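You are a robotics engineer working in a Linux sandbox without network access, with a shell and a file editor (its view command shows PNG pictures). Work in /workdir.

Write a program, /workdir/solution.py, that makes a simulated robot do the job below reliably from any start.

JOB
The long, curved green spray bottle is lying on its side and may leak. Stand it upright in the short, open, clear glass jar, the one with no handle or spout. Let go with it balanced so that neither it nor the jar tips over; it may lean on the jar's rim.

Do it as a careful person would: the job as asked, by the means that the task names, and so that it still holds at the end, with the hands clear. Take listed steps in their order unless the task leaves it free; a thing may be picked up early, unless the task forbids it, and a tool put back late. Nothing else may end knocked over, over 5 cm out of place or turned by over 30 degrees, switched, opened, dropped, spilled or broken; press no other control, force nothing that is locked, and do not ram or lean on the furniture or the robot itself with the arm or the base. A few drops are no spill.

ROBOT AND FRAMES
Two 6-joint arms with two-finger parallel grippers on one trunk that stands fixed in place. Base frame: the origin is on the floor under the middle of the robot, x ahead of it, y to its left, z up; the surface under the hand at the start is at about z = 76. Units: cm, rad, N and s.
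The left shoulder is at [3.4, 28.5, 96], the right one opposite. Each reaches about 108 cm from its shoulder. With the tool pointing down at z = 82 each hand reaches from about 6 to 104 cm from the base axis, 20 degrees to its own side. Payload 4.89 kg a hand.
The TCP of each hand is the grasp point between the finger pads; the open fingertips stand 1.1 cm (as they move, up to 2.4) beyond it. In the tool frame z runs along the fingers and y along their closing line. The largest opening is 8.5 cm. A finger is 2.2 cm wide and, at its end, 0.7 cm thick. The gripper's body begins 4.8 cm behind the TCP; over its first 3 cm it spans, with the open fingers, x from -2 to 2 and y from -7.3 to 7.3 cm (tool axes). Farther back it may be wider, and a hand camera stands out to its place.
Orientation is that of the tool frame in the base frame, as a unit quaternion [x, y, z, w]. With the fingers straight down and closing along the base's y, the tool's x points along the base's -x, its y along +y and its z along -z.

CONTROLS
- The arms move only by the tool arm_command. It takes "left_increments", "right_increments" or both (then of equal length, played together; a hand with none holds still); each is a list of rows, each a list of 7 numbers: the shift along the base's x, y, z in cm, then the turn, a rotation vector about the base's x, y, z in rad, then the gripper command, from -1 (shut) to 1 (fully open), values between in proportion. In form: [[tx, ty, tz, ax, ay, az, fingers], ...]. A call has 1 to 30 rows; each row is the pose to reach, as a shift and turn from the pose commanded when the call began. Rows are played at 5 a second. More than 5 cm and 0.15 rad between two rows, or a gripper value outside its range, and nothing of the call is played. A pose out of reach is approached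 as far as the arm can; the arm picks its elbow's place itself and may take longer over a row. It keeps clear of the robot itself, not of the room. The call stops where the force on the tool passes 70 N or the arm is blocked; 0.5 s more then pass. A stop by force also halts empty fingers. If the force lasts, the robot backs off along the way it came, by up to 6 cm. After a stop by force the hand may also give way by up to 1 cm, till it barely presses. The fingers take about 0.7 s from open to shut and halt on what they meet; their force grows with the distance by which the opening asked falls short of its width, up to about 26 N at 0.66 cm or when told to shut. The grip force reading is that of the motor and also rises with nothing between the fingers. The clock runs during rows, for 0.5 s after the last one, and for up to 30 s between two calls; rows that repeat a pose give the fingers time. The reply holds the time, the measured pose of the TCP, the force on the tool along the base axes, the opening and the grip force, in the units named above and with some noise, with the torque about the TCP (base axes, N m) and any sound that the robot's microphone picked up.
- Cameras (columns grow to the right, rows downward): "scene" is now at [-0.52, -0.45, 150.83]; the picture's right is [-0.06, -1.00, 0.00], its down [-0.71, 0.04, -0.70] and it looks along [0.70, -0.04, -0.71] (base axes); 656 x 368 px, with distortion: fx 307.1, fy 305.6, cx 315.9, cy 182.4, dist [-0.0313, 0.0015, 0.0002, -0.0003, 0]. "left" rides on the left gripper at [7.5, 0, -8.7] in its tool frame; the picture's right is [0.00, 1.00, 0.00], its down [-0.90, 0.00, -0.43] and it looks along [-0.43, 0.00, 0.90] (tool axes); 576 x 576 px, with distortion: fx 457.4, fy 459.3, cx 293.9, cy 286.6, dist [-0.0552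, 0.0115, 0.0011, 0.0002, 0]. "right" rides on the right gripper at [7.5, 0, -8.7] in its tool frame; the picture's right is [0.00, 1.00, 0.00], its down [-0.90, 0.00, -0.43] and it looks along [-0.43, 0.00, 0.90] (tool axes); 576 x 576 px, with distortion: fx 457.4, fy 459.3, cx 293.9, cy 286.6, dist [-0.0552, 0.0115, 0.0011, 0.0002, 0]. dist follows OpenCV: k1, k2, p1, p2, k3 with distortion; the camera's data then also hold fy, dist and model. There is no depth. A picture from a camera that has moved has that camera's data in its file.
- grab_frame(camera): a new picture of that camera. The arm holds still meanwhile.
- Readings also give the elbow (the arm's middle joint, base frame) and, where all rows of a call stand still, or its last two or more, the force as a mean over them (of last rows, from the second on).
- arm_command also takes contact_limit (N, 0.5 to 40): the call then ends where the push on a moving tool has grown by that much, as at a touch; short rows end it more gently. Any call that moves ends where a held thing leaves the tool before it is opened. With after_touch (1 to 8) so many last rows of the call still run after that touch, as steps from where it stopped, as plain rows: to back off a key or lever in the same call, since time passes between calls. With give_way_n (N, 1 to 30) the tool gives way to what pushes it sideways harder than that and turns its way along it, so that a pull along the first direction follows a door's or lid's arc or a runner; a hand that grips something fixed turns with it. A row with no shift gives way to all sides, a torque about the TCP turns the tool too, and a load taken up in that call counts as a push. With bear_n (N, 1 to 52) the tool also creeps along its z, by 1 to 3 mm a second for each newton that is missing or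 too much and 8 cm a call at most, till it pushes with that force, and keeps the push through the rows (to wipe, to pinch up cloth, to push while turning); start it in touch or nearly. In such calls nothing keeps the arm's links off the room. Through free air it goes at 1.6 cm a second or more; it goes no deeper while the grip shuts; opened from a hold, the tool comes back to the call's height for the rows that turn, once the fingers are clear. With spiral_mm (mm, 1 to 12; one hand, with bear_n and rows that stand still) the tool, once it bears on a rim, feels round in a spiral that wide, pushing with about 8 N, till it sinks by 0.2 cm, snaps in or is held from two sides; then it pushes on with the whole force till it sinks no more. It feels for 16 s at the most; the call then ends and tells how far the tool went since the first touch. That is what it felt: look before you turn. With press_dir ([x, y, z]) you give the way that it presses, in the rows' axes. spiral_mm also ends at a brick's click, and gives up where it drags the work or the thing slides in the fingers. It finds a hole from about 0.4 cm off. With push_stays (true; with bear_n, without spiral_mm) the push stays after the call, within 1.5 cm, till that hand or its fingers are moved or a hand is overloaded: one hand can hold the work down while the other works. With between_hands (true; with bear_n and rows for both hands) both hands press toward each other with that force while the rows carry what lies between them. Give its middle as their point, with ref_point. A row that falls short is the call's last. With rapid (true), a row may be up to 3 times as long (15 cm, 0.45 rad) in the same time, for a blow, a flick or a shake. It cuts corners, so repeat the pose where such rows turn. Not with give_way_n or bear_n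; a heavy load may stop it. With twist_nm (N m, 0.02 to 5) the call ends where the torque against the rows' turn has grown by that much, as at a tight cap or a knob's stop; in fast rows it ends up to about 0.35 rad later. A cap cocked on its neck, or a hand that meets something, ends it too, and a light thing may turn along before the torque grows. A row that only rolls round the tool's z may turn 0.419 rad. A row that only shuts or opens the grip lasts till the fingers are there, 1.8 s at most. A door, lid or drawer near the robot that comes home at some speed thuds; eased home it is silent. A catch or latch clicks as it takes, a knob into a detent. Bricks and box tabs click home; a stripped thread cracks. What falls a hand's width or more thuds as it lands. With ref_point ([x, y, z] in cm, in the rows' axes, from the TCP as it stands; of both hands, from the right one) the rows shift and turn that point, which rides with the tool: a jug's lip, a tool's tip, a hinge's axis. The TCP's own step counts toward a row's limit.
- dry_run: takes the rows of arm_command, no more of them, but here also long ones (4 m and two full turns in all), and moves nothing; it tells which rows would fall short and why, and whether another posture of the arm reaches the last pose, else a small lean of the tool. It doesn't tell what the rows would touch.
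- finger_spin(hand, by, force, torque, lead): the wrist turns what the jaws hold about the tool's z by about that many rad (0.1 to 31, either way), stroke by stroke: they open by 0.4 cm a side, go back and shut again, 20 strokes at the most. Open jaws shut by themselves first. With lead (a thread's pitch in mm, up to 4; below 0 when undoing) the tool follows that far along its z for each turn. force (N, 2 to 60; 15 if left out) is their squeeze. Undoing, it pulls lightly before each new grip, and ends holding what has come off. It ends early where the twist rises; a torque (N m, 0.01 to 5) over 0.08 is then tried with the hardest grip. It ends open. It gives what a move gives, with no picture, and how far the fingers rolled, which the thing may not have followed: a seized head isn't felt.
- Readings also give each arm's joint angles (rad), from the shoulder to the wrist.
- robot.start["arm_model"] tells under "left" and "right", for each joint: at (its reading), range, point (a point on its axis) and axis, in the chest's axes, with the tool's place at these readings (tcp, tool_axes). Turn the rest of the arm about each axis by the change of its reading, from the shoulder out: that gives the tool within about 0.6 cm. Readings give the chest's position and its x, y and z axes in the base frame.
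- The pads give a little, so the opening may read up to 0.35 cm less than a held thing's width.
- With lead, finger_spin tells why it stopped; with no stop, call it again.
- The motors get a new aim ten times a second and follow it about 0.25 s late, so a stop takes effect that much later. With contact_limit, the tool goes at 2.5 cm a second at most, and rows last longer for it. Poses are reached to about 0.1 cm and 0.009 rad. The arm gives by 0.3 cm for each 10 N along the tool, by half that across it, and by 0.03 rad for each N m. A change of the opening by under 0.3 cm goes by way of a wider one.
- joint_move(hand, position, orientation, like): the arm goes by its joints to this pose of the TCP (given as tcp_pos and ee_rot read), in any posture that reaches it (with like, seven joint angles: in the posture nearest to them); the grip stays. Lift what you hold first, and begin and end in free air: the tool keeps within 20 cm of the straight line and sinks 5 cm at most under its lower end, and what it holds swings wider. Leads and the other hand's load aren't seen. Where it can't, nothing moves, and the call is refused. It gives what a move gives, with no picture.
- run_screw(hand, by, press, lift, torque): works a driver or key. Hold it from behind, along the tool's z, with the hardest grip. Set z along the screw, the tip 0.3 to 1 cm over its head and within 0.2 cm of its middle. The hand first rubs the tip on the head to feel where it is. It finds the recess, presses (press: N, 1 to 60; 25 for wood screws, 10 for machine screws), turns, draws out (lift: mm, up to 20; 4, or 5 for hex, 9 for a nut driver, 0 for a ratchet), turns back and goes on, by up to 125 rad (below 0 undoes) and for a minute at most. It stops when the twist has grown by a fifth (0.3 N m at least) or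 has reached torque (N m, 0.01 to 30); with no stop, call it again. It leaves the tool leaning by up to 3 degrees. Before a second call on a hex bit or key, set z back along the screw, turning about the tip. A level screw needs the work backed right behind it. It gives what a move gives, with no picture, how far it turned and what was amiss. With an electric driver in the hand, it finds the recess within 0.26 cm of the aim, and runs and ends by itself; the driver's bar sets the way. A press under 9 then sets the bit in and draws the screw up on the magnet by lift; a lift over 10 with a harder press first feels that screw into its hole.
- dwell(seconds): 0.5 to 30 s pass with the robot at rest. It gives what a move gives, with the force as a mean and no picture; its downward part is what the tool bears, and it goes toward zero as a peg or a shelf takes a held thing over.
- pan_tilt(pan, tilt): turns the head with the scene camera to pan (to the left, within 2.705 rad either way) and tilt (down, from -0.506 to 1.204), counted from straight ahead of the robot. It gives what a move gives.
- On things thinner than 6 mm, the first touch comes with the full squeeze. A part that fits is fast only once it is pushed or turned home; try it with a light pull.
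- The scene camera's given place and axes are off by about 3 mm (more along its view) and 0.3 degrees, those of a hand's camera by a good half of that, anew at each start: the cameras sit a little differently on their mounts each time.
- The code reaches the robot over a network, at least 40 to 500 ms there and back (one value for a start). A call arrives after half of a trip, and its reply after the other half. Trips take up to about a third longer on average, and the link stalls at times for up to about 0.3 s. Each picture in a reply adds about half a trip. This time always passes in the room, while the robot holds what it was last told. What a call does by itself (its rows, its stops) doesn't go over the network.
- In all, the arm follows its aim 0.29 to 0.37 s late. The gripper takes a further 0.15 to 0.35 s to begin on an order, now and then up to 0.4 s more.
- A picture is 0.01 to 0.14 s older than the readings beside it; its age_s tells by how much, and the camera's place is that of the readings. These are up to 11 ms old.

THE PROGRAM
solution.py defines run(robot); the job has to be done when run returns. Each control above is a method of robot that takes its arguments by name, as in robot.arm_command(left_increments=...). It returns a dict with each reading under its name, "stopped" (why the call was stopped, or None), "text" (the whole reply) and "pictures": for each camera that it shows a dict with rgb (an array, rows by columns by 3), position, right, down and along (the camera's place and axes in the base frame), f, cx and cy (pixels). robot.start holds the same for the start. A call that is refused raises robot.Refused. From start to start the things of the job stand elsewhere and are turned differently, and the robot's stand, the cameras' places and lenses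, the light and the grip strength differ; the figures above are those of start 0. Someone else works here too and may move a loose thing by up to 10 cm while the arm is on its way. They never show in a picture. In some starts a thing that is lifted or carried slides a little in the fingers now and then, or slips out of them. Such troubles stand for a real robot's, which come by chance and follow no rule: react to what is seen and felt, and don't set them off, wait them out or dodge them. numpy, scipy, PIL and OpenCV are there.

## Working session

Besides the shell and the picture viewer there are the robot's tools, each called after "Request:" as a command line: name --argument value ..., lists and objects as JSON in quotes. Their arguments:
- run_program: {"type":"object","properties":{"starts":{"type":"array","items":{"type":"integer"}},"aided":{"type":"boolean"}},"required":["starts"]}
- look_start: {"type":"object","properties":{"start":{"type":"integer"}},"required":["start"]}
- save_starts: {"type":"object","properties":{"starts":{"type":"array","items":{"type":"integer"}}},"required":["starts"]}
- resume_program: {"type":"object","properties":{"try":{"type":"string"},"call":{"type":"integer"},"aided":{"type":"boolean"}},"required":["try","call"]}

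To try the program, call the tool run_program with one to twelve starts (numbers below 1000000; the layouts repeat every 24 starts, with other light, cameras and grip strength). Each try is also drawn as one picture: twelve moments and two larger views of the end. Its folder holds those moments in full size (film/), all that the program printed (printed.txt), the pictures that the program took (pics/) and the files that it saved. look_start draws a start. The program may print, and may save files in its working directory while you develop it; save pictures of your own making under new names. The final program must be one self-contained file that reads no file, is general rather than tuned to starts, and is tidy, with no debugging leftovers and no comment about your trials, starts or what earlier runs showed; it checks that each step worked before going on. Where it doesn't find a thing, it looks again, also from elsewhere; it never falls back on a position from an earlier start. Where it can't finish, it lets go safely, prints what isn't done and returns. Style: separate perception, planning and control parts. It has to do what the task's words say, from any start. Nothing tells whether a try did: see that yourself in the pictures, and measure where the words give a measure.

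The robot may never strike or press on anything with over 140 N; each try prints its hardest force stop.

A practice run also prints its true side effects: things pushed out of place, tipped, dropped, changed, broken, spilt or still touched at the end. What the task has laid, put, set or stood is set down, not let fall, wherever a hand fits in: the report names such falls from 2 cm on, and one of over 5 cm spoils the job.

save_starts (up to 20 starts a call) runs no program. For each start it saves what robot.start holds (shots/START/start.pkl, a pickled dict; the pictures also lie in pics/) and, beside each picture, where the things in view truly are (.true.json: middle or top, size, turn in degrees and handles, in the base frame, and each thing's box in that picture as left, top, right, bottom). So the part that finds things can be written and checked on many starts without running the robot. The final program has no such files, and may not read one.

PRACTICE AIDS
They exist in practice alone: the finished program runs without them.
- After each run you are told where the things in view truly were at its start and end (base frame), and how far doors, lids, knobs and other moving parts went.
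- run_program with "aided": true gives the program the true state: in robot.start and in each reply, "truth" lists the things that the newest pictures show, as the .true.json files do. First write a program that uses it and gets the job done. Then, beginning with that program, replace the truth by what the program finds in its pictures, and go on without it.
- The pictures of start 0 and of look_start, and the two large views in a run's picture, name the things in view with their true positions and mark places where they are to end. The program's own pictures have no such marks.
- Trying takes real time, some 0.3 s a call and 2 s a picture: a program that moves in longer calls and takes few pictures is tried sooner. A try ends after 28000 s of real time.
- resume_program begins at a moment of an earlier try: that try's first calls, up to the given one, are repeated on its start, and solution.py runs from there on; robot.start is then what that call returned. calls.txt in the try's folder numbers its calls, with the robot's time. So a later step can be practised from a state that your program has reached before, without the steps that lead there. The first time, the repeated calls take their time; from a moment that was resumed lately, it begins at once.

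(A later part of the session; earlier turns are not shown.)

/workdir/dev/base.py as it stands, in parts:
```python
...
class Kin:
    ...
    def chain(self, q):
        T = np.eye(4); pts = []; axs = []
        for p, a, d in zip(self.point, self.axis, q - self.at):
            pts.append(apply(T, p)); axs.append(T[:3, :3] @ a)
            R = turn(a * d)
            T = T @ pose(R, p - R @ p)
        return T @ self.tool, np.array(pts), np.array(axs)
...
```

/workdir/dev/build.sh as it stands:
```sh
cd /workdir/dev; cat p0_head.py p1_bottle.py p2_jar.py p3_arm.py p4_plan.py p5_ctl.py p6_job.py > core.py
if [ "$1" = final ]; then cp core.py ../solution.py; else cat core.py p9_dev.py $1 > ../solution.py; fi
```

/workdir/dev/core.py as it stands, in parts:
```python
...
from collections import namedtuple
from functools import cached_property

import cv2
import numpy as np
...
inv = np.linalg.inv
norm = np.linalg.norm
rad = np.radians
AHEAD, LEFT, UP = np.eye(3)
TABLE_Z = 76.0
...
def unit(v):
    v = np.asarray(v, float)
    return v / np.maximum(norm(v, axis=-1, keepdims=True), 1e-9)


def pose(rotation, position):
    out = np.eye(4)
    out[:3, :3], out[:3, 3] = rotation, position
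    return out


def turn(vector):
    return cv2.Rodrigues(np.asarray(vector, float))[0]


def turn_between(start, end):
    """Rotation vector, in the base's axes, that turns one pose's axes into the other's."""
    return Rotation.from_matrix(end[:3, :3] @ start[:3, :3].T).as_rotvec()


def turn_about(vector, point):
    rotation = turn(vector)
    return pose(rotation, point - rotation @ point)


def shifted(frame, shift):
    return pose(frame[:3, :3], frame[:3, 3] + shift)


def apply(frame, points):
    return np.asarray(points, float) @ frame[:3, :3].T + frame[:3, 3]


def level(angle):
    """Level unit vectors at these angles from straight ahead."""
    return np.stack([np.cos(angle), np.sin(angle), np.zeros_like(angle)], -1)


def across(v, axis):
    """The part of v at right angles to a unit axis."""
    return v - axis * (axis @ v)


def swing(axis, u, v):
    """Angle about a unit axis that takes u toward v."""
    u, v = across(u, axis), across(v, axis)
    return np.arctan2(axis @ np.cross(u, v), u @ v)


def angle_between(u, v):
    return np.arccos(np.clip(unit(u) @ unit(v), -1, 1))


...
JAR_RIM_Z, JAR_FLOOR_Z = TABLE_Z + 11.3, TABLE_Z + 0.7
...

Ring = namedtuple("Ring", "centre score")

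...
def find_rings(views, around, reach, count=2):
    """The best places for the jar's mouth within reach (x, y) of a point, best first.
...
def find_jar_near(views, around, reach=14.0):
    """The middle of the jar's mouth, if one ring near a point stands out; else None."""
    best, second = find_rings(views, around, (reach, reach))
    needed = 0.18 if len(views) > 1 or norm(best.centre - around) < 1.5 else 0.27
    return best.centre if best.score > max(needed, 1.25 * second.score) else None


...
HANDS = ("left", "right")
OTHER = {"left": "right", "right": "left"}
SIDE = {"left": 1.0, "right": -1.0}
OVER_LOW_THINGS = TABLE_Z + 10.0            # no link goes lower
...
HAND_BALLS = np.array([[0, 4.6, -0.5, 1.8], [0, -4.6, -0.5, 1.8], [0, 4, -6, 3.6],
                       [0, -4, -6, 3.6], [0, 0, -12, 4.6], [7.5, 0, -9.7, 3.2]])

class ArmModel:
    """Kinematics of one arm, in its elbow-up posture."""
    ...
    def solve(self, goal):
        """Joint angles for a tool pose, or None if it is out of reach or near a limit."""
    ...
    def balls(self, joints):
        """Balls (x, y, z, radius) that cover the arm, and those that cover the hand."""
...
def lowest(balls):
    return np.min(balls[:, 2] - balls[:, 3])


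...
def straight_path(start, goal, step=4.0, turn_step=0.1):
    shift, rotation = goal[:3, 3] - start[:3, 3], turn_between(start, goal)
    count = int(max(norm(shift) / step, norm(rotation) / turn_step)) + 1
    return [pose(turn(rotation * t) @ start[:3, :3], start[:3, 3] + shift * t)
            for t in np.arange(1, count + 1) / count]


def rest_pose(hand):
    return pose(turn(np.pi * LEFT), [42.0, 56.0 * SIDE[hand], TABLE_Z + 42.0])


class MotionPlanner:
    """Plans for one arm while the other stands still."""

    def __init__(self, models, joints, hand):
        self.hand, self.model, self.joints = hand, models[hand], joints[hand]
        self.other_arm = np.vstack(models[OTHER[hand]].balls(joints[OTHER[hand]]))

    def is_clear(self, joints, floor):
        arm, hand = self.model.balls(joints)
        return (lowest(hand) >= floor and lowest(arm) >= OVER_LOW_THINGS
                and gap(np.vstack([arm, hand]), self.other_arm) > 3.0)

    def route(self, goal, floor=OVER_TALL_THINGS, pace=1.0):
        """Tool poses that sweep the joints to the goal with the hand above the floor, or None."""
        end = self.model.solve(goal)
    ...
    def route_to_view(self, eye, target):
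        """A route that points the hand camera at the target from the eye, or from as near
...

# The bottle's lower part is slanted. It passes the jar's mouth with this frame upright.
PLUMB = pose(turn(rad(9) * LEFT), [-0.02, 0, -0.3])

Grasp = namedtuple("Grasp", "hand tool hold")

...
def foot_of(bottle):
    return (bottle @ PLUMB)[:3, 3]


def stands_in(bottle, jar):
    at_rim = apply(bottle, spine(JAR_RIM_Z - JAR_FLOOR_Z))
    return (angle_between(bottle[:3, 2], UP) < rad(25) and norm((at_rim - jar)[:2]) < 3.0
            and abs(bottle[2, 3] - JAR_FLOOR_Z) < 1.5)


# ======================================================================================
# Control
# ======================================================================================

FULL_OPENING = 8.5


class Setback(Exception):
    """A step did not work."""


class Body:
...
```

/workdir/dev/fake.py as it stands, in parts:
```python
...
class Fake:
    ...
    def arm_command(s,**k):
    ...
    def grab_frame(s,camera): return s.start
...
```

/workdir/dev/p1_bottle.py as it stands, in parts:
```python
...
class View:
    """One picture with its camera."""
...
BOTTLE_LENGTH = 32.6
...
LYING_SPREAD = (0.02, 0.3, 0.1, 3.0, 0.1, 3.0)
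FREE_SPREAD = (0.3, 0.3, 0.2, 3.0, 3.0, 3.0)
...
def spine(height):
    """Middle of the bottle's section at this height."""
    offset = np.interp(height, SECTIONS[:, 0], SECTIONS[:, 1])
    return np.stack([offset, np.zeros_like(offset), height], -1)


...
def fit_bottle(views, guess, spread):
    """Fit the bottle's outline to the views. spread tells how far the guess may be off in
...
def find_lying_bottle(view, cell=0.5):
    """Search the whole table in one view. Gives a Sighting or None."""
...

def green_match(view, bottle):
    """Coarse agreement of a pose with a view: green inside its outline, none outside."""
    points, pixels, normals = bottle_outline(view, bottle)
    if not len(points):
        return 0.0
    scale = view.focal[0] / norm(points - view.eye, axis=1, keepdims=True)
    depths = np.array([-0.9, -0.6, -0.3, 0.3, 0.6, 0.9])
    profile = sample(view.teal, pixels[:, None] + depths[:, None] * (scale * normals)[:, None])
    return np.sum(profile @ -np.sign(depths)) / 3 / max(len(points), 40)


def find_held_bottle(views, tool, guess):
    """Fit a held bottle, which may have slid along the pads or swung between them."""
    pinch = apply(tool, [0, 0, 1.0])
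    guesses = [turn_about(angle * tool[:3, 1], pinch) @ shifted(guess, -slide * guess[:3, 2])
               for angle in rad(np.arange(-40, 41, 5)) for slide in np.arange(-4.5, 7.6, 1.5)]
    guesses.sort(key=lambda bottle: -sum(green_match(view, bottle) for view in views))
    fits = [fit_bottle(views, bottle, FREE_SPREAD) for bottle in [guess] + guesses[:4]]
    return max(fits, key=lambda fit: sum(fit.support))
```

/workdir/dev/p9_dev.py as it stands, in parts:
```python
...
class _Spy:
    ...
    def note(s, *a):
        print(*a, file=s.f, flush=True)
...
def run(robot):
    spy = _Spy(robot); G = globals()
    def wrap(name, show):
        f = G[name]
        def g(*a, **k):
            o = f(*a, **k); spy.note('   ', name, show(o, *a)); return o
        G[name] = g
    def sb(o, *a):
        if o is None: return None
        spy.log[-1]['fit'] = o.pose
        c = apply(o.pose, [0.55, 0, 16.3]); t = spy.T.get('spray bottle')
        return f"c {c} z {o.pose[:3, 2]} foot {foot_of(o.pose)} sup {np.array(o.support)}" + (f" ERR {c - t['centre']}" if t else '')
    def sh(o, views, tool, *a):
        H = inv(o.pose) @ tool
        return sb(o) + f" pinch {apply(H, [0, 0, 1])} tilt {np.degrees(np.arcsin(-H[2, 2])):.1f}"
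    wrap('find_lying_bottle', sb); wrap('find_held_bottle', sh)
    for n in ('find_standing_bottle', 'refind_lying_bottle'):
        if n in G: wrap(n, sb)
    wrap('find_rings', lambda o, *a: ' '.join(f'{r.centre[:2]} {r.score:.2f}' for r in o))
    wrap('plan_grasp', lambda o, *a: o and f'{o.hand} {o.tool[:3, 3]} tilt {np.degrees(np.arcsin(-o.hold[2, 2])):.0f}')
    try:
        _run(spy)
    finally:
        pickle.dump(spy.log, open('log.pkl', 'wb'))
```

```bash
cd /workdir/dev && python3 - <<'EOF'
import re
def sub(f,a,b,n=1):
    s=open(f).read(); assert a in s,(f,a); open(f,'w').write(s.replace(a,b,n))

sub('p0_head.py','from functools import cached_property\n','from functools import cached_property\nfrom itertools import chain\n')

sub('p1_bottle.py','''def green_match(view, bottle):''','''def refind_lying_bottle(view, guess):
    """The bottle, if a view shows it lying about as expected; else None."""
    fit = fit_bottle([view], guess, LYING_SPREAD)
    return fit if fit.support[0] > 0.55 else None


def green_match(view, bottle):''')
s=open('p1_bottle.py').read()
s=s[:s.index('def find_held_bottle')]+'''def best_fit(views, guesses):
    """Fit the few guesses that agree most with the views, and give the best result."""
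    ranked = sorted(guesses, key=lambda bottle: -sum(green_match(view, bottle) for view in views))
    fits = [fit_bottle(views, bottle, FREE_SPREAD) for bottle in guesses[:1] + ranked[:4]]
    return max(fits, key=lambda fit: sum(fit.support))


def find_held_bottle(views, tool, guess):
    """The held bottle, which may have slid along the pads or swung between them, or None."""
    pinch = apply(tool, [0, 0, 1.0])
    fit = best_fit(views, [guess] + [
        turn_about(angle * tool[:3, 1], pinch) @ shifted(guess, -slide * guess[:3, 2])
        for angle in rad(np.arange(-40, 41, 5)) for slide in np.arange(-4.5, 7.6, 1.5)])
    return fit if min(fit.support) > 0.4 else None
'''
open('p1_bottle.py','w').write(s)

s=open('p2_jar.py').read()
s=s.replace('''Ring = namedtuple''','''# The bottle's lower part is slanted. It passes the jar's mouth with this frame upright.
PLUMB = pose(turn(rad(9) * LEFT), [-0.02, 0, -0.3])

Ring = namedtuple''')
s+='''

def stands_in(bottle, jar):
    at_rim = apply(bottle, spine(JAR_RIM_Z - JAR_FLOOR_Z))
    return (angle_between(bottle[:3, 2], UP) < rad(25) and norm((at_rim - jar)[:2]) < 2.5
            and abs(bottle[2, 3] - JAR_FLOOR_Z) < 1.5)


def find_standing_bottle(views, jar):
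    """The bottle, if it is seen standing in the jar, whichever way it leans; else None."""
    leans = [rad(angle) * level(way) for angle, count in ((0, 1), (7, 6), (14, 12))
             for way in np.linspace(0, 2 * np.pi, count, endpoint=False)]
    fit = best_fit(views, [
        turn_about(lean, jar - 5 * UP) @ pose(turn(yaw * UP), [*jar[:2], JAR_FLOOR_Z]) @ inv(PLUMB)
        for lean in leans for yaw in rad(np.arange(0, 360, 30))])
    return fit if np.mean(fit.support) > 0.45 and stands_in(fit.pose, jar) else None
'''
open('p2_jar.py','w').write(s)

sub('p3_arm.py','''[0, -4, -6, 3.6], [0, 0, -12, 4.6], [7.5, 0, -9.7, 3.2]])''','''[0, -4, -6, 3.6], [0, 0, -12, 4.6], [7.5, 0, -9.7, 3.2],
                       [-4.3, 0, -9.6, 2.5]])''')
sub('p3_arm.py','''    """Plans for one arm while the other stands still."""

    def __init__(self, models, joints, hand):
        self.hand, self.model, self.joints = hand, models[hand], joints[hand]
        self.other_arm = np.vstack(models[OTHER[hand]].balls(joints[OTHER[hand]]))
''','''    """Plans for one arm, which keeps clear of the other arm and of any reserved balls."""

    def __init__(self, models, joints, hand, reserved):
        self.hand, self.model, self.joints = hand, models[hand], joints[hand]
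        self.obstacles = np.vstack([*models[OTHER[hand]].balls(joints[OTHER[hand]]), *reserved])
''')
sub('p3_arm.py','self.other_arm) > 3.0','self.obstacles) > 3.0')
EOF
cat > p4_plan.py <<'EOF'


# ---- Where the hand cameras look from. Each post is an eye and a target.

def survey_posts(hand):
    mirror = np.array([1, SIDE[hand], 1])
    return [(mirror * [*eye, TABLE_Z + 46], mirror * [*target, TABLE_Z + 8])
            for eye, target in (((68, 20), (98, 4)), ((66, 34), (95, 34)), ((48, 20), (72, 12)))]


def jar_posts(hand, jar):
    return [(jar + [-before, beside * SIDE[hand], 33], jar + 8 * UP)
            for before, beside in ((24, 24), (12, 28), (31, 22), (19, 29))]


# ---- Taking the bottle and standing it in the jar. A hold is the bottle's pose in the tool.

NECK = 17.0                                     # grip height: slim and clear of the trigger
GRASP_TILTS = rad([28, 22, 34, 16, 10])         # of the fingers toward the bottle's foot
LIFT = 13.0                                     # of the lying bottle, before it is turned
CARRY_Z = JAR_RIM_Z + 4.0                       # of the foot of the upright bottle
RUN_IN = 36.0                                   # it is turned upright this far before the jar


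def grasp_pose(bottle, tilt, twist):
    """Fingers across the neck, leaning toward the foot, with their tips just off the table."""
    footward = turn(twist * UP) @ unit(bottle[:3, :3] @ (spine(NECK - 1.5) - spine(NECK + 1.5)))
    down = unit(across(-UP, footward))
    along = np.cos(tilt) * down + np.sin(tilt) * footward
    x_axis = unit(across(footward, along))
    neck = apply(bottle, spine(NECK))
    lowest_z = TABLE_Z + 0.25 + 2.4 * abs(along[2]) + 1.1 * abs(x_axis[2])
    depth = max(0.4, (lowest_z - neck[2]) / abs(along[2]))
    return pose(np.c_[x_axis, np.cross(along, x_axis), along], neck - depth * along)


def upright_pose(hold, jar, heading, before=0.0, foot_z=CARRY_Z):
    """Tool pose that has the bottle ready for the jar, so far before it on a heading."""
    tool = inv(hold @ PLUMB)
    facing = turn((heading - swing(UP, AHEAD, tool[:3, 2])) * UP)
    return pose(facing, [*(jar - before * level(heading))[:2], foot_z]) @ tool


def plan_heading(model, hold, jar):
    """The heading nearest to straight ahead on which an arm can serve the jar, or None."""
    natural = swing(UP, AHEAD, jar - model.points[0])
    for heading in sorted(rad(np.arange(-30, 31, 3)), key=lambda h: abs(h - natural / 3)):
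        postures = [model.solve(upright_pose(hold, jar, heading, *station))
                    for station in ((RUN_IN, CARRY_Z), (-0.5, CARRY_Z), (-0.5, JAR_FLOOR_Z - 1))]
        if all(q is not None and lowest(model.balls(q)[0]) > OVER_LOW_THINGS for q in postures):
            return heading
    return None


def plan_grasp(model, bottle, jar):
    """A tool pose in which an arm can take the bottle and then serve the jar, or None."""
    for tilt in GRASP_TILTS:
        for twist in rad([0, 4, -4, 8, -8]):
            tool = grasp_pose(bottle, tilt, twist)
            if (all(model.solve(shifted(tool, rise * UP)) is not None for rise in (0, LIFT + 1))
                    and plan_heading(model, inv(tool) @ bottle, jar) is not None):
                return tool
    return None


def run_in_space(model, tool, hold, jar, heading):
    """Balls that the held bottle fills now, and that it and its arm fill on the way to the jar."""
    tools = [upright_pose(hold, jar, heading, before) for before in np.linspace(0, RUN_IN, 8)]
    heights = np.arange(0, BOTTLE_LENGTH, 4.0)
    bottles = [np.c_[apply(frame @ hold, spine(heights)), np.full_like(heights, 3.5)]
               for frame in [tool] + tools]
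    return bottles + [np.vstack(model.balls(q)) for q in map(model.solve, tools) if q is not None]


def farthest_along(model, tool, shift):
    """A tool pose shifted as far toward that shift as the arm reaches."""
    poses = (shifted(tool, share * shift) for share in np.linspace(1, 0, 13))
    return next((goal for goal in poses if model.solve(goal) is not None), tool)


def swivel_pose(tool):
    """Over the same place with the fingers straight down: here a held bottle can be turned
    to any side, nozzle high, clear of the table."""
    axis = unit(np.cross(tool[:3, 2], -UP))
    return pose(turn(axis * angle_between(tool[:3, 2], -UP)) @ tool[:3, :3],
                [*tool[:2, 3], TABLE_Z + 23])
EOF
cat > p5_ctl.py <<'EOF'


# ======================================================================================
# Control
# ======================================================================================

FULL_OPENING = 8.5
ATTEMPTS = 6


class Setback(Exception):
    """A step did not work."""


def require(result, problem):
    """Pass on the result of a search or a plan, if there is one."""
    if result is None:
        raise Setback(problem)
    return result


class Body:
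    """Moves the robot and keeps its newest readings."""

    def __init__(self, robot):
        self.robot, self.readings = robot, robot.start
        self.models = {hand: ArmModel(robot.start, hand) for hand in HANDS}
        self.opening = dict.fromkeys(HANDS, FULL_OPENING)

    def tool(self, hand):
        axes = Rotation.from_quat(self.readings[f"{hand}_ee_rot"]).as_matrix()
        return pose(axes, self.readings[f"{hand}_tcp_pos"])

    def width(self, hand):
        return self.readings[f"{hand}_gripper_width"]

    def planner(self, hand, reserved=()):
        joints = {name: np.array(self.readings[f"{name}_joint angles"])[model.used]
                  for name, model in self.models.items()}
        return MotionPlanner(self.models, joints, hand, reserved)

    def look(self, camera):
        return View(self.robot.grab_frame(camera=camera)["pictures"][camera])

    def turn_head(self, pan, tilt):
        self.readings = self.robot.pan_tilt(pan=pan, tilt=tilt)

    def wait(self, seconds):
        self.readings = self.robot.dwell(seconds=seconds)

    def play(self, hand, path, openings=None, **options):
        """Move through tool poses, one a row. Tells whether the move ran to its end."""
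        openings = [self.opening[hand]] * len(path) if openings is None else openings
        steps = list(zip(path, openings))
        for first in range(0, len(steps), 30):
            origin = path[first - 1] if first else self.tool(hand)
            rows = [np.r_[tool[:3, 3] - origin[:3, 3], turn_between(origin, tool),
                          2 * opening / FULL_OPENING - 1].tolist()
                    for tool, opening in steps[first:first + 30]]
            self.readings = self.robot.arm_command(**{f"{hand}_increments": rows}, **options)
            if self.readings["stopped"]:
                return False
        return True

    def follow(self, hand, path):
        if not self.play(hand, require(path, f"the {hand} arm has no clear way")):
            raise Setback(f"the {hand} arm was {self.readings['stopped']}")

    def move(self, hand, goal, step=3.0):
        """Go straight to a pose."""
        self.follow(hand, straight_path(self.tool(hand), goal, step))

    def feel(self, hand, goal, step, limit):
        """Go straight toward a pose, stopping at a touch. Tells whether the way was free."""
        return self.play(hand, straight_path(self.tool(hand), goal, step), contact_limit=limit)

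    def travel(self, hand, goal):
        """Go to a pose on a planned route."""
        now = self.tool(hand)
        if norm(goal[:3, 3] - now[:3, 3]) > 0.4 or norm(turn_between(now, goal)) > 0.03:
            self.follow(hand, self.planner(hand).route(goal))

    def park(self):
        for hand in HANDS:
            self.travel(hand, rest_pose(hand))

    def views_from(self, hand, posts, reserved=()):
        """Views of a hand's camera from those of the posts that it can get to."""
        for eye, target in posts:
            if route := self.planner(hand, reserved).route_to_view(eye, target):
                self.follow(hand, route)
                yield self.look(hand)

    def grip(self, hand, opening, rows):
        """Open or shut the fingers gradually, over so many rows."""
        start = np.clip(self.width(hand), 0, FULL_OPENING)
        openings = [*np.linspace(start, opening, rows + 1)[1:], opening, opening, opening]
        self.opening[hand] = opening
        self.play(hand, [self.tool(hand)] * len(openings), openings)
EOF
cat > p6_job.py <<'EOF'


class Job:
    """The steps of the job, each checked before the next."""

    def __init__(self, robot):
        self.body = Body(robot)
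        self.jar = None         # middle of the jar's mouth
        self.lying = None       # pose in which the bottle was found
        self.hand = None        # the hand that is busy with the bottle
        self.hold = None        # the bottle's pose in that hand's tool, while it is held
        self.heading = None     # of the fingers at the jar, while the bottle is held upright

    def attempt(self):
        self.free_hand()
        views = self.locate_jar()
        if find_standing_bottle(views, self.jar):
            return
        self.locate_bottle()
        self.pick_up()
        self.turn_upright()
        self.set_in_jar()
        self.let_go()
        self.check_result()

    # ---- Looking

    def survey(self):
        """Pairs of views of the table by the two hand cameras, from ever new places."""
        return zip(*(self.body.views_from(hand, survey_posts(hand)) for hand in HANDS))

    def head_views(self):
        self.body.park()
        for pan in (0.0, 0.45, -0.45):
            self.body.turn_head(pan, 0.85)
            yield self.body.look("scene")

    def locate_jar(self):
        """Survey the table, and look closer where that leaves doubt. Gives the last views."""
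        views = []
        for pair in self.survey():
            views += pair
            best, second = rings = find_rings(views, (85, 0), (40, 55))
            if best.score > max(0.26, 1.6 * second.score):
                self.jar = best.centre
                return views
            for ring in rings:
                hand = "left" if ring.centre[1] < 0 else "right"
                self.body.travel(OTHER[hand], rest_pose(OTHER[hand]))
                close = list(self.body.views_from(hand, jar_posts(hand, ring.centre)[:3]))
                self.body.park()
                self.jar = find_jar_near(close, ring.centre) if close else None
                if self.jar is not None:
                    return close
        raise Setback("the jar was not found")

    def locate_bottle(self):
        views = chain(self.head_views(), chain.from_iterable(self.survey()))
        sighting = next(filter(None, map(find_lying_bottle, views)), None)
        self.body.park()
        self.lying = require(sighting, "the bottle was not found").pose

    def bottle_lies_still(self, tolerance):
        """Look at the bottle under the hand. Tells whether its neck is where it was."""
        before = self.lying
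        sighting = refind_lying_bottle(self.body.look(self.hand), before)
        if sighting is None:
            return False
        self.lying = sighting.pose
        return norm(apply(self.lying, spine(NECK)) - apply(before, spine(NECK))) < tolerance

    def jar_stands_still(self, views):
        """Find the jar in these views. Tells whether it is where it was."""
        before, jar = self.jar, find_jar_near(views, self.jar)
        if jar is None:
            return False
        self.jar = jar
        return norm(jar - before) < 1.5

    def watch_jar(self):
        """Post the free hand beside the bottle's way, where its camera sees the jar."""
        body, watcher = self.body, OTHER[self.hand]
        for index in (0, 1, 2, 3, 0):
            reserved = run_in_space(body.models[self.hand], body.tool(self.hand),
                                    self.hold, self.jar, self.heading)
            views = list(body.views_from(watcher, [jar_posts(watcher, self.jar)[index]], reserved))
            if views and self.jar_stands_still(views):
                return
        raise Setback("the jar is no longer seen")

    def observe(self):
        """Measure the held bottle and the jar anew. Tells whether the jar is where it was."""
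        views = [self.body.look(OTHER[self.hand]), self.body.look(self.hand)]
        tool = self.body.tool(self.hand)
        sighting = find_held_bottle(views, tool, tool @ self.hold)
        self.hold = inv(tool) @ require(sighting, "the bottle is not seen in the hand").pose
        return self.jar_stands_still(views[:1])

    def check_result(self):
        self.body.wait(1.0)
        views = [self.body.look(hand) for hand in HANDS]
        require(find_standing_bottle(views, self.jar), "the bottle is not seen standing in the jar")

    # ---- Taking the bottle

    def grasp(self):
        tool = plan_grasp(self.body.models[self.hand], self.lying, self.jar)
        return require(tool, f"the bottle is out of the {self.hand} hand's reach")

    def reach_bottle(self):
        """Bring the open fingers around the neck, following the bottle if it is moved."""
        body, hand = self.body, self.hand
        for _ in range(4):
            body.travel(hand, farthest_along(body.models[hand], self.grasp(), 26 * UP))
            sighting = find_lying_bottle(body.look(hand))
            self.lying = require(sighting, "the bottle is not under the hand").pose
            body.travel(hand, shifted(self.grasp(), 9 * UP))
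            if self.bottle_lies_still(1.5):
                tool = self.grasp()
                body.move(hand, shifted(tool, 6 * UP))
                if body.feel(hand, tool, 0.5, 6.0) and self.bottle_lies_still(0.7):
                    return
                body.move(hand, shifted(tool, 9 * UP))
        raise Setback("the fingers did not get around the bottle")

    def pick_up(self):
        body = self.body
        able = (hand for hand in ("right", "left")
                if plan_grasp(body.models[hand], self.lying, self.jar) is not None)
        hand = self.hand = require(next(able, None), "no hand reaches both bottle and jar")
        self.reach_bottle()
        body.grip(hand, 0.0, 6)
        if not 2.0 < body.width(hand) < 3.8:
            raise Setback("the fingers missed the bottle's neck")
        self.hold = inv(body.tool(hand)) @ self.lying
        body.move(hand, shifted(body.tool(hand), LIFT * UP), 1.5)
        self.check_grip()

    def is_holding(self):
        return self.hold is not None and self.body.width(self.hand) > 1.0

    def check_grip(self):
        if not self.is_holding():
            raise Setback("the bottle slipped out of the fingers")

    def swivel_to(self, goal):
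        """Carry the bottle between lying and upright poses, never nozzle down."""
        for tool in (swivel_pose(self.body.tool(self.hand)), swivel_pose(goal), goal):
            self.body.travel(self.hand, tool)
            self.check_grip()

    def choose_heading(self):
        heading = plan_heading(self.body.models[self.hand], self.hold, self.jar)
        return require(heading, "the jar cannot be reached with this hold")

    def turn_upright(self):
        heading = self.choose_heading()
        self.swivel_to(upright_pose(self.hold, self.jar, heading, RUN_IN))
        self.heading = heading

    # ---- Standing it in the jar

    def station(self, before=0.0, foot_z=CARRY_Z):
        return upright_pose(self.hold, self.jar, self.heading, before, foot_z)

    def foot(self):
        return (self.body.tool(self.hand) @ self.hold @ PLUMB)[:3, 3]

    def off_centre(self):
        return norm((self.foot() - self.jar)[:2])

    def set_in_jar(self):
        for _ in range(4):
            self.watch_jar()
            if self.bring_over_jar() and self.lower_into_jar():
                return
            self.withdraw()
        raise Setback("the bottle did not go into the jar")

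    def bring_over_jar(self):
        """Tells whether the bottle's foot is seen right over the jar's mouth."""
        body, hand = self.body, self.hand
        body.move(hand, self.station(before=14))
        for _ in range(6):
            if not self.observe():
                return False
            if self.off_centre() < 0.35:
                return True
            self.heading = self.choose_heading()
            if self.foot()[2] < CARRY_Z - 1.0:
                self.raise_foot()
            if not body.feel(hand, self.station(), 0.5, 3.0):
                return False
        return False

    def lower_into_jar(self):
        """Tells whether the bottle's foot was felt and seen to reach the jar's floor."""
        def lower(foot_z, step):
            return self.body.feel(self.hand, self.station(foot_z=foot_z), step, 2.5)

        if not (lower(JAR_RIM_Z - 1.5, 0.25) and self.observe() and self.off_centre() < 1.0):
            return False
        if lower(JAR_FLOOR_Z + 1.0, 0.5) and lower(JAR_FLOOR_Z - 1.0, 0.1):
            return False
        return self.observe() and self.off_centre() < 1.8 and self.foot()[2] < JAR_FLOOR_Z + 0.5

    def raise_foot(self):
        rise = max(CARRY_Z - self.foot()[2], 0.0)
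        self.body.move(self.hand, shifted(self.body.tool(self.hand), rise * UP), 1.0)

    def withdraw(self):
        """Take the upright bottle out of the jar and back to where it was turned."""
        self.check_grip()
        self.raise_foot()
        way = level(self.heading)
        back = max(RUN_IN - (self.jar - self.foot()) @ way, 0.0)
        self.body.move(self.hand, farthest_along(self.body.models[self.hand],
                                                 self.body.tool(self.hand), -back * way))

    # ---- Letting go

    def let_go(self):
        """Open slowly, so that the bottle settles without a jolt, and draw the hand back."""
        body, hand = self.body, self.hand
        body.grip(hand, FULL_OPENING, 12)
        self.hand = self.hold = self.heading = None
        back = -body.tool(hand)[:3, 2]
        for shift, step in ((8 * back, 1.0), (16 * back + 4 * UP, 3.0)):
            body.move(hand, farthest_along(body.models[hand], body.tool(hand), shift), step)

    def lay_back(self):
        """Bring the held bottle down onto the table where it lay."""
        if self.heading is not None:
            self.withdraw()
            self.heading = None
        down = self.lying @ inv(self.hold)
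        self.swivel_to(farthest_along(self.body.models[self.hand], down, LIFT * UP))
        self.body.feel(self.hand, down, 0.45, 6.0)

    def free_hand(self):
        """End whatever a setback has left half done."""
        if self.hand is not None:
            if self.is_holding():
                self.lay_back()
            self.let_go()
            self.body.park()


def run(robot):
    job = Job(robot)

    def succeeds(step):
        try:
            step()
        except (Setback, robot.Refused) as problem:
            print(f"Setback: {problem}")
            return False
        return True

    if any(succeeds(job.attempt) for _ in range(ATTEMPTS)):
        print("Done: the bottle stands in the jar.")
    else:
        succeeds(job.free_hand)
        print("Not done: the bottle does not stand in the jar.")
EOF
python3 - <<'EOF'
s=open('/workdir/dev/p9_dev.py').read()
s=s.replace("foot {foot_of(o.pose)}","foot {(o.pose @ PLUMB)[:3, 3]}")
s=s.replace("    def sh(o, views, tool, *a):\n","    def sh(o, views, tool, *a):\n        if o is None: return None\n")
s=s.replace("""    wrap('plan_grasp', lambda o, *a: o and f'{o.hand} {o.tool[:3, 3]} tilt {np.degrees(np.arcsin(-o.hold[2, 2])):.0f}')\n""","")
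s=s.replace("    spy = _Spy(robot); G = globals()\n","    spy = _Spy(robot); G = globals()\n    import builtins\n    def _print(*a, **k):\n        builtins.print(*a, **k)\n        if not k: spy.note('>>>', *a)\n    G['print'] = _print\n")
open('/workdir/dev/p9_dev.py','w').write(s)
EOF
sh build.sh && python3 -c "import core" && wc -l core.py
```

```text
992 core.py
```

Request:
run_program --starts '[1,2,5,9]' --aided true

```text
start 1: the program ran to its end; ended at 107 s after 47 calls; force stops 0; side effects: none; picture: runs/008_start1/film.png
truly, at the start (base frame, cm): spray bottle middle [52.2, 16.2, 77.8], turned -22.0 degrees; glass jar middle [100.4, 0.8, 81.6], turned -90.0 degrees; spinner handle middle [78.5, -14.4, 77.2], turned 100.0 degrees; long spline bit middle [76.8, -32.2, 77.4], turned -102.0 degrees; long spline bit middle [78.3, -32.5, 77.4], turned -102.0 degrees; long hex bit middle [79.8, -32.7, 77.4], turned -102.0 degrees; spray trigger middle [43.0, 17.4, 77.4], turned to -0.0 degrees (shut 0.0, open 16.0); long hex bit middle [81.4, -33.1, 77.4], turned -102.0 degrees; worn sealing ring middle [79.2, -7.8, 76.9], turned -90.0 degrees; big ratchet middle [86.3, -24.4, 77.8], turned 177.0 degrees; reducer cover middle [79.6, -7.9, 76.6], turned -90.0 degrees; small ratchet middle [84.9, -19.6, 77.1], turned -164.0 degrees; long star bit middle [85.1, -33.9, 77.4], turned -102.0 degrees; bit case middle [85.6, -33.4, 77.0], turned -102.0 degrees; long star bit middle [86.7, -34.2, 77.4], turned -102.0 degrees; small socket middle [86.7, -13.1, 76.6], turned 100.0 degrees
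truly, at the end (base frame, cm): spray bottle middle [99.9, 0.1, 93.0], turned 95.0 degrees; glass jar middle [100.4, 0.8, 81.6], turned -90.0 degrees; twist lid middle [99.4, 12.5, 101.3], turned -60.0 degrees; spray trigger middle [100.2, 1.4, 102.1], turned to -0.0 degrees (shut 0.0, open 16.0); reducer body middle [79.7, 1.2, 78.3], turned -90.0 degrees; worn sealing ring middle [79.2, -7.8, 76.9], turned -90.0 degrees; reducer cover middle [79.6, -7.9, 76.6], turned -90.0 degrees; valve housing middle [90.7, -3.5, 79.3], turned -90.0 degrees; spinner handle middle [78.5, -14.4, 77.2], turned 100.0 degrees; sheet of squared paper middle [85.2, -3.4, 76.0], its own corners [[74.9, 13.1, 76.0], [74.9, -19.9, 76.0], [95.5, -19.9, 76.0], [95.5, 13.1, 76.0]], 100% lying open; juice bottle middle [99.4, 12.5, 88.8], turned -60.0 degrees; small socket middle [86.7, -13.1, 76.6], turned 100.0 degrees; worn diaphragm middle [84.7, 10.1, 76.1], turned -90.0 degrees; small ratchet reverse lever middle [88.8, -17.6, 77.4], turned to 25.0 degrees (shut -25.0, open 25.0); small ratchet middle [84.9, -19.6, 77.1], turned -164.0 degrees; flat screwdriver middle [92.6, -12.0, 77.1], turned 48.0 degrees
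truly, parts that move: spray trigger turns from 0 (shut) to 16 (open) degrees: -0 at the start, -0 to -0 on the way, -0 at the end; blender box lid turns from 0 (shut) to 150 (open) degrees: -0 at the start, -0 to -0 on the way, -0 at the end; small ratchet reverse lever turns from -25 (shut) to 25 (open) degrees: 25 at the start, 25 to 25 on the way, 25 at the end; small ratchet release button slides from 0 (shut) to 3 (open) mm: -0 at the start, -0 to -0 on the way, -0 at the end; champagne glass box lid turns from 0 (shut) to 150 (open) degrees: -0 at the start, -0 to -0 on the way, -0 at the end
Done: the bottle stands in the jar.

start 2: the program ran to its end; ended at 213 s after 99 calls; force stops 0; side effects: none; picture: runs/008_start2/film.png
truly, at the start (base frame, cm): spray bottle middle [46.6, 10.2, 77.8], turned 179.0 degrees; glass jar middle [97.2, -7.9, 81.7], turned -19.0 degrees; spray trigger middle [55.5, 12.4, 77.4], turned to -0.0 degrees (shut 0.0, open 16.0); long spline bit middle [66.8, -37.2, 77.4], turned -102.0 degrees; spinner handle middle [68.5, -19.4, 77.2], turned 100.0 degrees; blender box lid middle [96.5, -32.8, 105.1], turned to -0.0 degrees (shut 0.0, open 150.0); long spline bit middle [68.3, -37.5, 77.4], turned -102.0 degrees; long hex bit middle [69.8, -37.7, 77.4], turned -102.0 degrees; long hex bit middle [71.4, -38.1, 77.4], turned -102.0 degrees; jar lid middle [73.0, 30.0, 76.7], turned -90.0 degrees; big ratchet middle [76.3, -29.4, 77.8], turned 177.0 degrees; small ratchet middle [74.9, -24.6, 77.1], turned -164.0 degrees; long star bit middle [75.1, -38.9, 77.4], turned -102.0 degrees; long star bit middle [76.7, -39.2, 77.4], turned -102.0 degrees; worn sealing ring middle [69.2, -12.8, 76.9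], turned -90.0 degrees; bit case middle [75.6, -38.4, 77.0], turned -102.0 degrees
truly, at the end (base frame, cm): spray bottle middle [47.0, 10.1, 77.8], turned 178.0 degrees; glass jar middle [97.2, -7.9, 81.7], turned -19.0 degrees; spray trigger middle [56.0, 12.2, 77.4], turned to -0.0 degrees (shut 0.0, open 16.0); twist lid middle [89.4, 7.5, 101.3], turned -60.0 degrees; reducer body middle [69.7, -3.8, 78.3], turned -90.0 degrees; worn diaphragm middle [74.7, 5.1, 76.1], turned -90.0 degrees; blue-striped spanner middle [75.8, 10.1, 76.3], turned -90.0 degrees; jar lid middle [73.0, 30.0, 76.7], turned -90.0 degrees; nut middle [80.5, 2.5, 76.4], turned -90.0 degrees; diaphragm plate middle [80.5, 2.5, 76.1], turned -90.0 degrees; worn sealing ring middle [69.2, -12.8, 76.9], turned -90.0 degrees; reducer cover middle [69.6, -12.9, 76.6], turned -90.0 degrees; sheet of squared paper middle [75.2, -8.4, 76.0], its own corners [[64.9, 8.1, 76.0], [64.9, -24.9, 76.0], [85.5, -24.9, 76.0], [85.5, 8.1, 76.0]], 100% lying open; juice bottle middle [89.4, 7.5, 88.8], turned -60.0 degrees; water bottle cap middle [110.2, 11.4, 102.3], turned -90.0 degrees; valve housing middle [80.7, -8.5, 79.3], turned -90.0 degrees
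truly, parts that move: spray trigger turns from 0 (shut) to 16 (open) degrees: -0 at the start, -0 to -0 on the way, -0 at the end; blender box lid turns from 0 (shut) to 150 (open) degrees: -0 at the start, -0 to -0 on the way, -0 at the end; champagne glass box lid turns from 0 (shut) to 150 (open) degrees: -0 at the start, -0 to -0 on the way, -0 at the end; small ratchet release button slides from 0 (shut) to 3 (open) mm: -0 at the start, -0 to -0 on the way, -0 at the end; small ratchet reverse lever turns from -25 (shut) to 25 (open) degrees: 25 at the start, 25 to 25 on the way, 25 at the end
Setback: the bottle did not go into the jar
Setback: the left arm has no clear way
Setback: the jar was not found
Setback: the jar was not found
Setback: the jar was not found
Setback: the jar was not found
Not done: the bottle does not stand in the jar.

start 5: the program ran to its end; ended at 118 s after 52 calls; force stops 0; side effects: none; picture: runs/008_start5/film.png
truly, at the start (base frame, cm): spray bottle middle [40.8, 13.4, 77.8], turned 28.0 degrees; glass jar middle [91.8, -19.5, 81.6], turned 175.0 degrees; washing tray middle [64.0, 41.0, 80.5], turned -88.0 degrees; reducer body middle [64.7, -18.8, 78.3], turned -90.0 degrees; jar lid middle [68.0, 15.0, 76.7], turned -90.0 degrees; worn sealing ring middle [64.2, -27.8, 76.9], turned -90.0 degrees; spinner handle middle [63.5, -34.4, 77.2], turned 100.0 degrees; reducer cover middle [64.6, -27.9, 76.6], turned -90.0 degrees; twist lid middle [84.3, -7.5, 101.3], turned -60.0 degrees; sponge middle [80.0, 36.0, 77.6]; sheet of squared paper middle [70.2, -23.4, 76.0], its own corners [[59.9, -6.9, 76.0], [59.9, -39.9, 76.0], [80.5, -39.9, 76.0], [80.5, -6.9, 76.0]], 100% lying open;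 valve housing middle [75.7, -23.5, 79.3], turned -90.0 degrees; tar flake middle [71.8, -30.1, 76.1], turned -90.0 degrees; worn diaphragm middle [69.7, -9.9, 76.1], turned -90.0 degrees; small socket middle [71.7, -33.1, 76.6], turned 100.0 degrees; dial middle [89.0, 34.0, 80.8], turned to 0.0 degrees (shut 0.0, open 355.0)
truly, at the end (base frame, cm): spray bottle middle [91.9, -19.3, 92.8], turned -146.0 degrees; glass jar middle [91.8, -19.5, 81.6], turned 175.0 degrees; twist lid middle [84.3, -7.5, 101.3], turned -60.0 degrees; spray trigger middle [92.1, -16.9, 101.7], turned to -0.0 degrees (shut 0.0, open 16.0); reducer body middle [64.7, -18.8, 78.3], turned -90.0 degrees; valve housing middle [75.7, -23.5, 79.3], turned -90.0 degrees; juice bottle middle [84.3, -7.5, 88.8], turned -60.0 degrees; worn sealing ring middle [64.2, -27.8, 76.9], turned -90.0 degrees; sheet of squared paper middle [70.2, -23.4, 76.0], its own corners [[59.9, -6.9, 76.0], [59.9, -39.9, 76.0], [80.5, -39.9, 76.0], [80.5, -6.9, 76.0]], 100% lying open; reducer cover middle [64.6, -27.9, 76.6], turned -90.0 degrees; tar flake middle [71.8, -30.1, 76.1], turned -90.0 degrees; water bottle cap middle [105.2, -3.6, 102.3], turned -90.0 degrees; blender box lid middle [91.5, -47.8, 105.1], turned to -0.0 degrees (shut 0.0, open 150.0); small socket middle [71.7, -33.1, 76.6], turned 100.0 degrees; flat screwdriver middle [77.6, -32.0, 77.1], turned 48.0 degrees; spinner handle middle [63.5, -34.4, 77.2], turned 100.0 degrees
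truly, parts that move: dial turns from 0 (shut) to 355 (open) degrees: 0 at the start, 0 to 0 on the way, 0 at the end; champagne glass box lid turns from 0 (shut) to 150 (open) degrees: -0 at the start, -0 to -0 on the way, -0 at the end; blender box lid turns from 0 (shut) to 150 (open) degrees: -0 at the start, -0 to -0 on the way, -0 at the end; ultrasonic bath power button slides from 0 (shut) to 2 (open) mm: -0 at the start, -0 to -0 on the way, -0 at the end; spray trigger turns from 0 (shut) to 16 (open) degrees: -0 at the start, -0 to -0 on the way, -0 at the end; small ratchet reverse lever turns from -25 (shut) to 25 (open) degrees: 25 at the start, 25 to 25 on the way, 25 at the end; small ratchet release button slides from 0 (shut) to 3 (open) mm: -0 at the start, -0 to -0 on the way, -0 at the end
Done: the bottle stands in the jar.

start 9: the program ran to its end; ended at 287 s after 110 calls; force stops 0; side effects: none; picture: runs/008_start9/film.png
truly, at the start (base frame, cm): spray bottle middle [64.1, 19.5, 77.8], turned -68.0 degrees; glass jar middle [100.4, -4.2, 81.6], turned -90.0 degrees; spray trigger middle [58.6, 27.0, 77.4], turned to -0.0 degrees (shut 0.0, open 16.0); spinner handle middle [78.5, -19.4, 77.2], turned 100.0 degrees
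truly, at the end (base frame, cm): spray bottle middle [100.5, -4.0, 92.8], turned -135.0 degrees; glass jar middle [100.4, -4.2, 81.6], turned -90.0 degrees; twist lid middle [99.4, 7.5, 101.3], turned -60.0 degrees; spray trigger middle [101.5, -1.8, 101.7], turned to -0.0 degrees (shut 0.0, open 16.0); blender box lid middle [106.5, -32.8, 105.1], turned to -0.0 degrees (shut 0.0, open 150.0); reducer body middle [79.7, -3.8, 78.3], turned -90.0 degrees; juice bottle middle [99.4, 7.5, 88.8], turned -60.0 degrees; valve housing middle [90.7, -8.5, 79.3], turned -90.0 degrees; worn sealing ring middle [79.2, -12.8, 76.9], turned -90.0 degrees; worn diaphragm middle [84.7, 5.1, 76.1], turned -90.0 degrees; sheet of squared paper middle [85.2, -8.4, 76.0], its own corners [[74.9, 8.1, 76.0], [74.9, -24.9, 76.0], [95.5, -24.9, 76.0], [95.5, 8.1, 76.0]], 100% lying open; reducer cover middle [79.6, -12.9, 76.6], turned -90.0 degrees; nut middle [90.5, 2.5, 76.4], turned -90.0 degrees; diaphragm plate middle [90.5, 2.5, 76.1], turned -90.0 degrees; tar flake middle [85.0, -13.8, 76.1], turned -90.0 degrees; blue-striped spanner middle [85.8, 10.1, 76.3], turned -90.0 degrees
truly, parts that move: spray trigger turns from 0 (shut) to 16 (open) degrees: -0 at the start, -0 to -0 on the way, -0 at the end; blender box lid turns from 0 (shut) to 150 (open) degrees: -0 at the start, -0 to -0 on the way, -0 at the end; small ratchet reverse lever turns from -25 (shut) to 25 (open) degrees: 25 at the start, 25 to 25 on the way, 25 at the end; small ratchet release button slides from 0 (shut) to 3 (open) mm: -0 at the start, -0 to -0 on the way, -0 at the end; champagne glass box lid turns from 0 (shut) to 150 (open) degrees: -0 at the start, -0 to -0 on the way, -0 at the end
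Setback: the right arm was stopped in row 9 (right hand): the held thing left the tool; the commanded pose is now the measured one
Setback: the right arm was stopped in row 7 (right hand): the held thing left the tool; the commanded pose is now the measured one
Setback: the right arm was stopped in row 9 (right hand): the held thing left the tool; the commanded pose is now the measured one
Done: the bottle stands in the jar.
```

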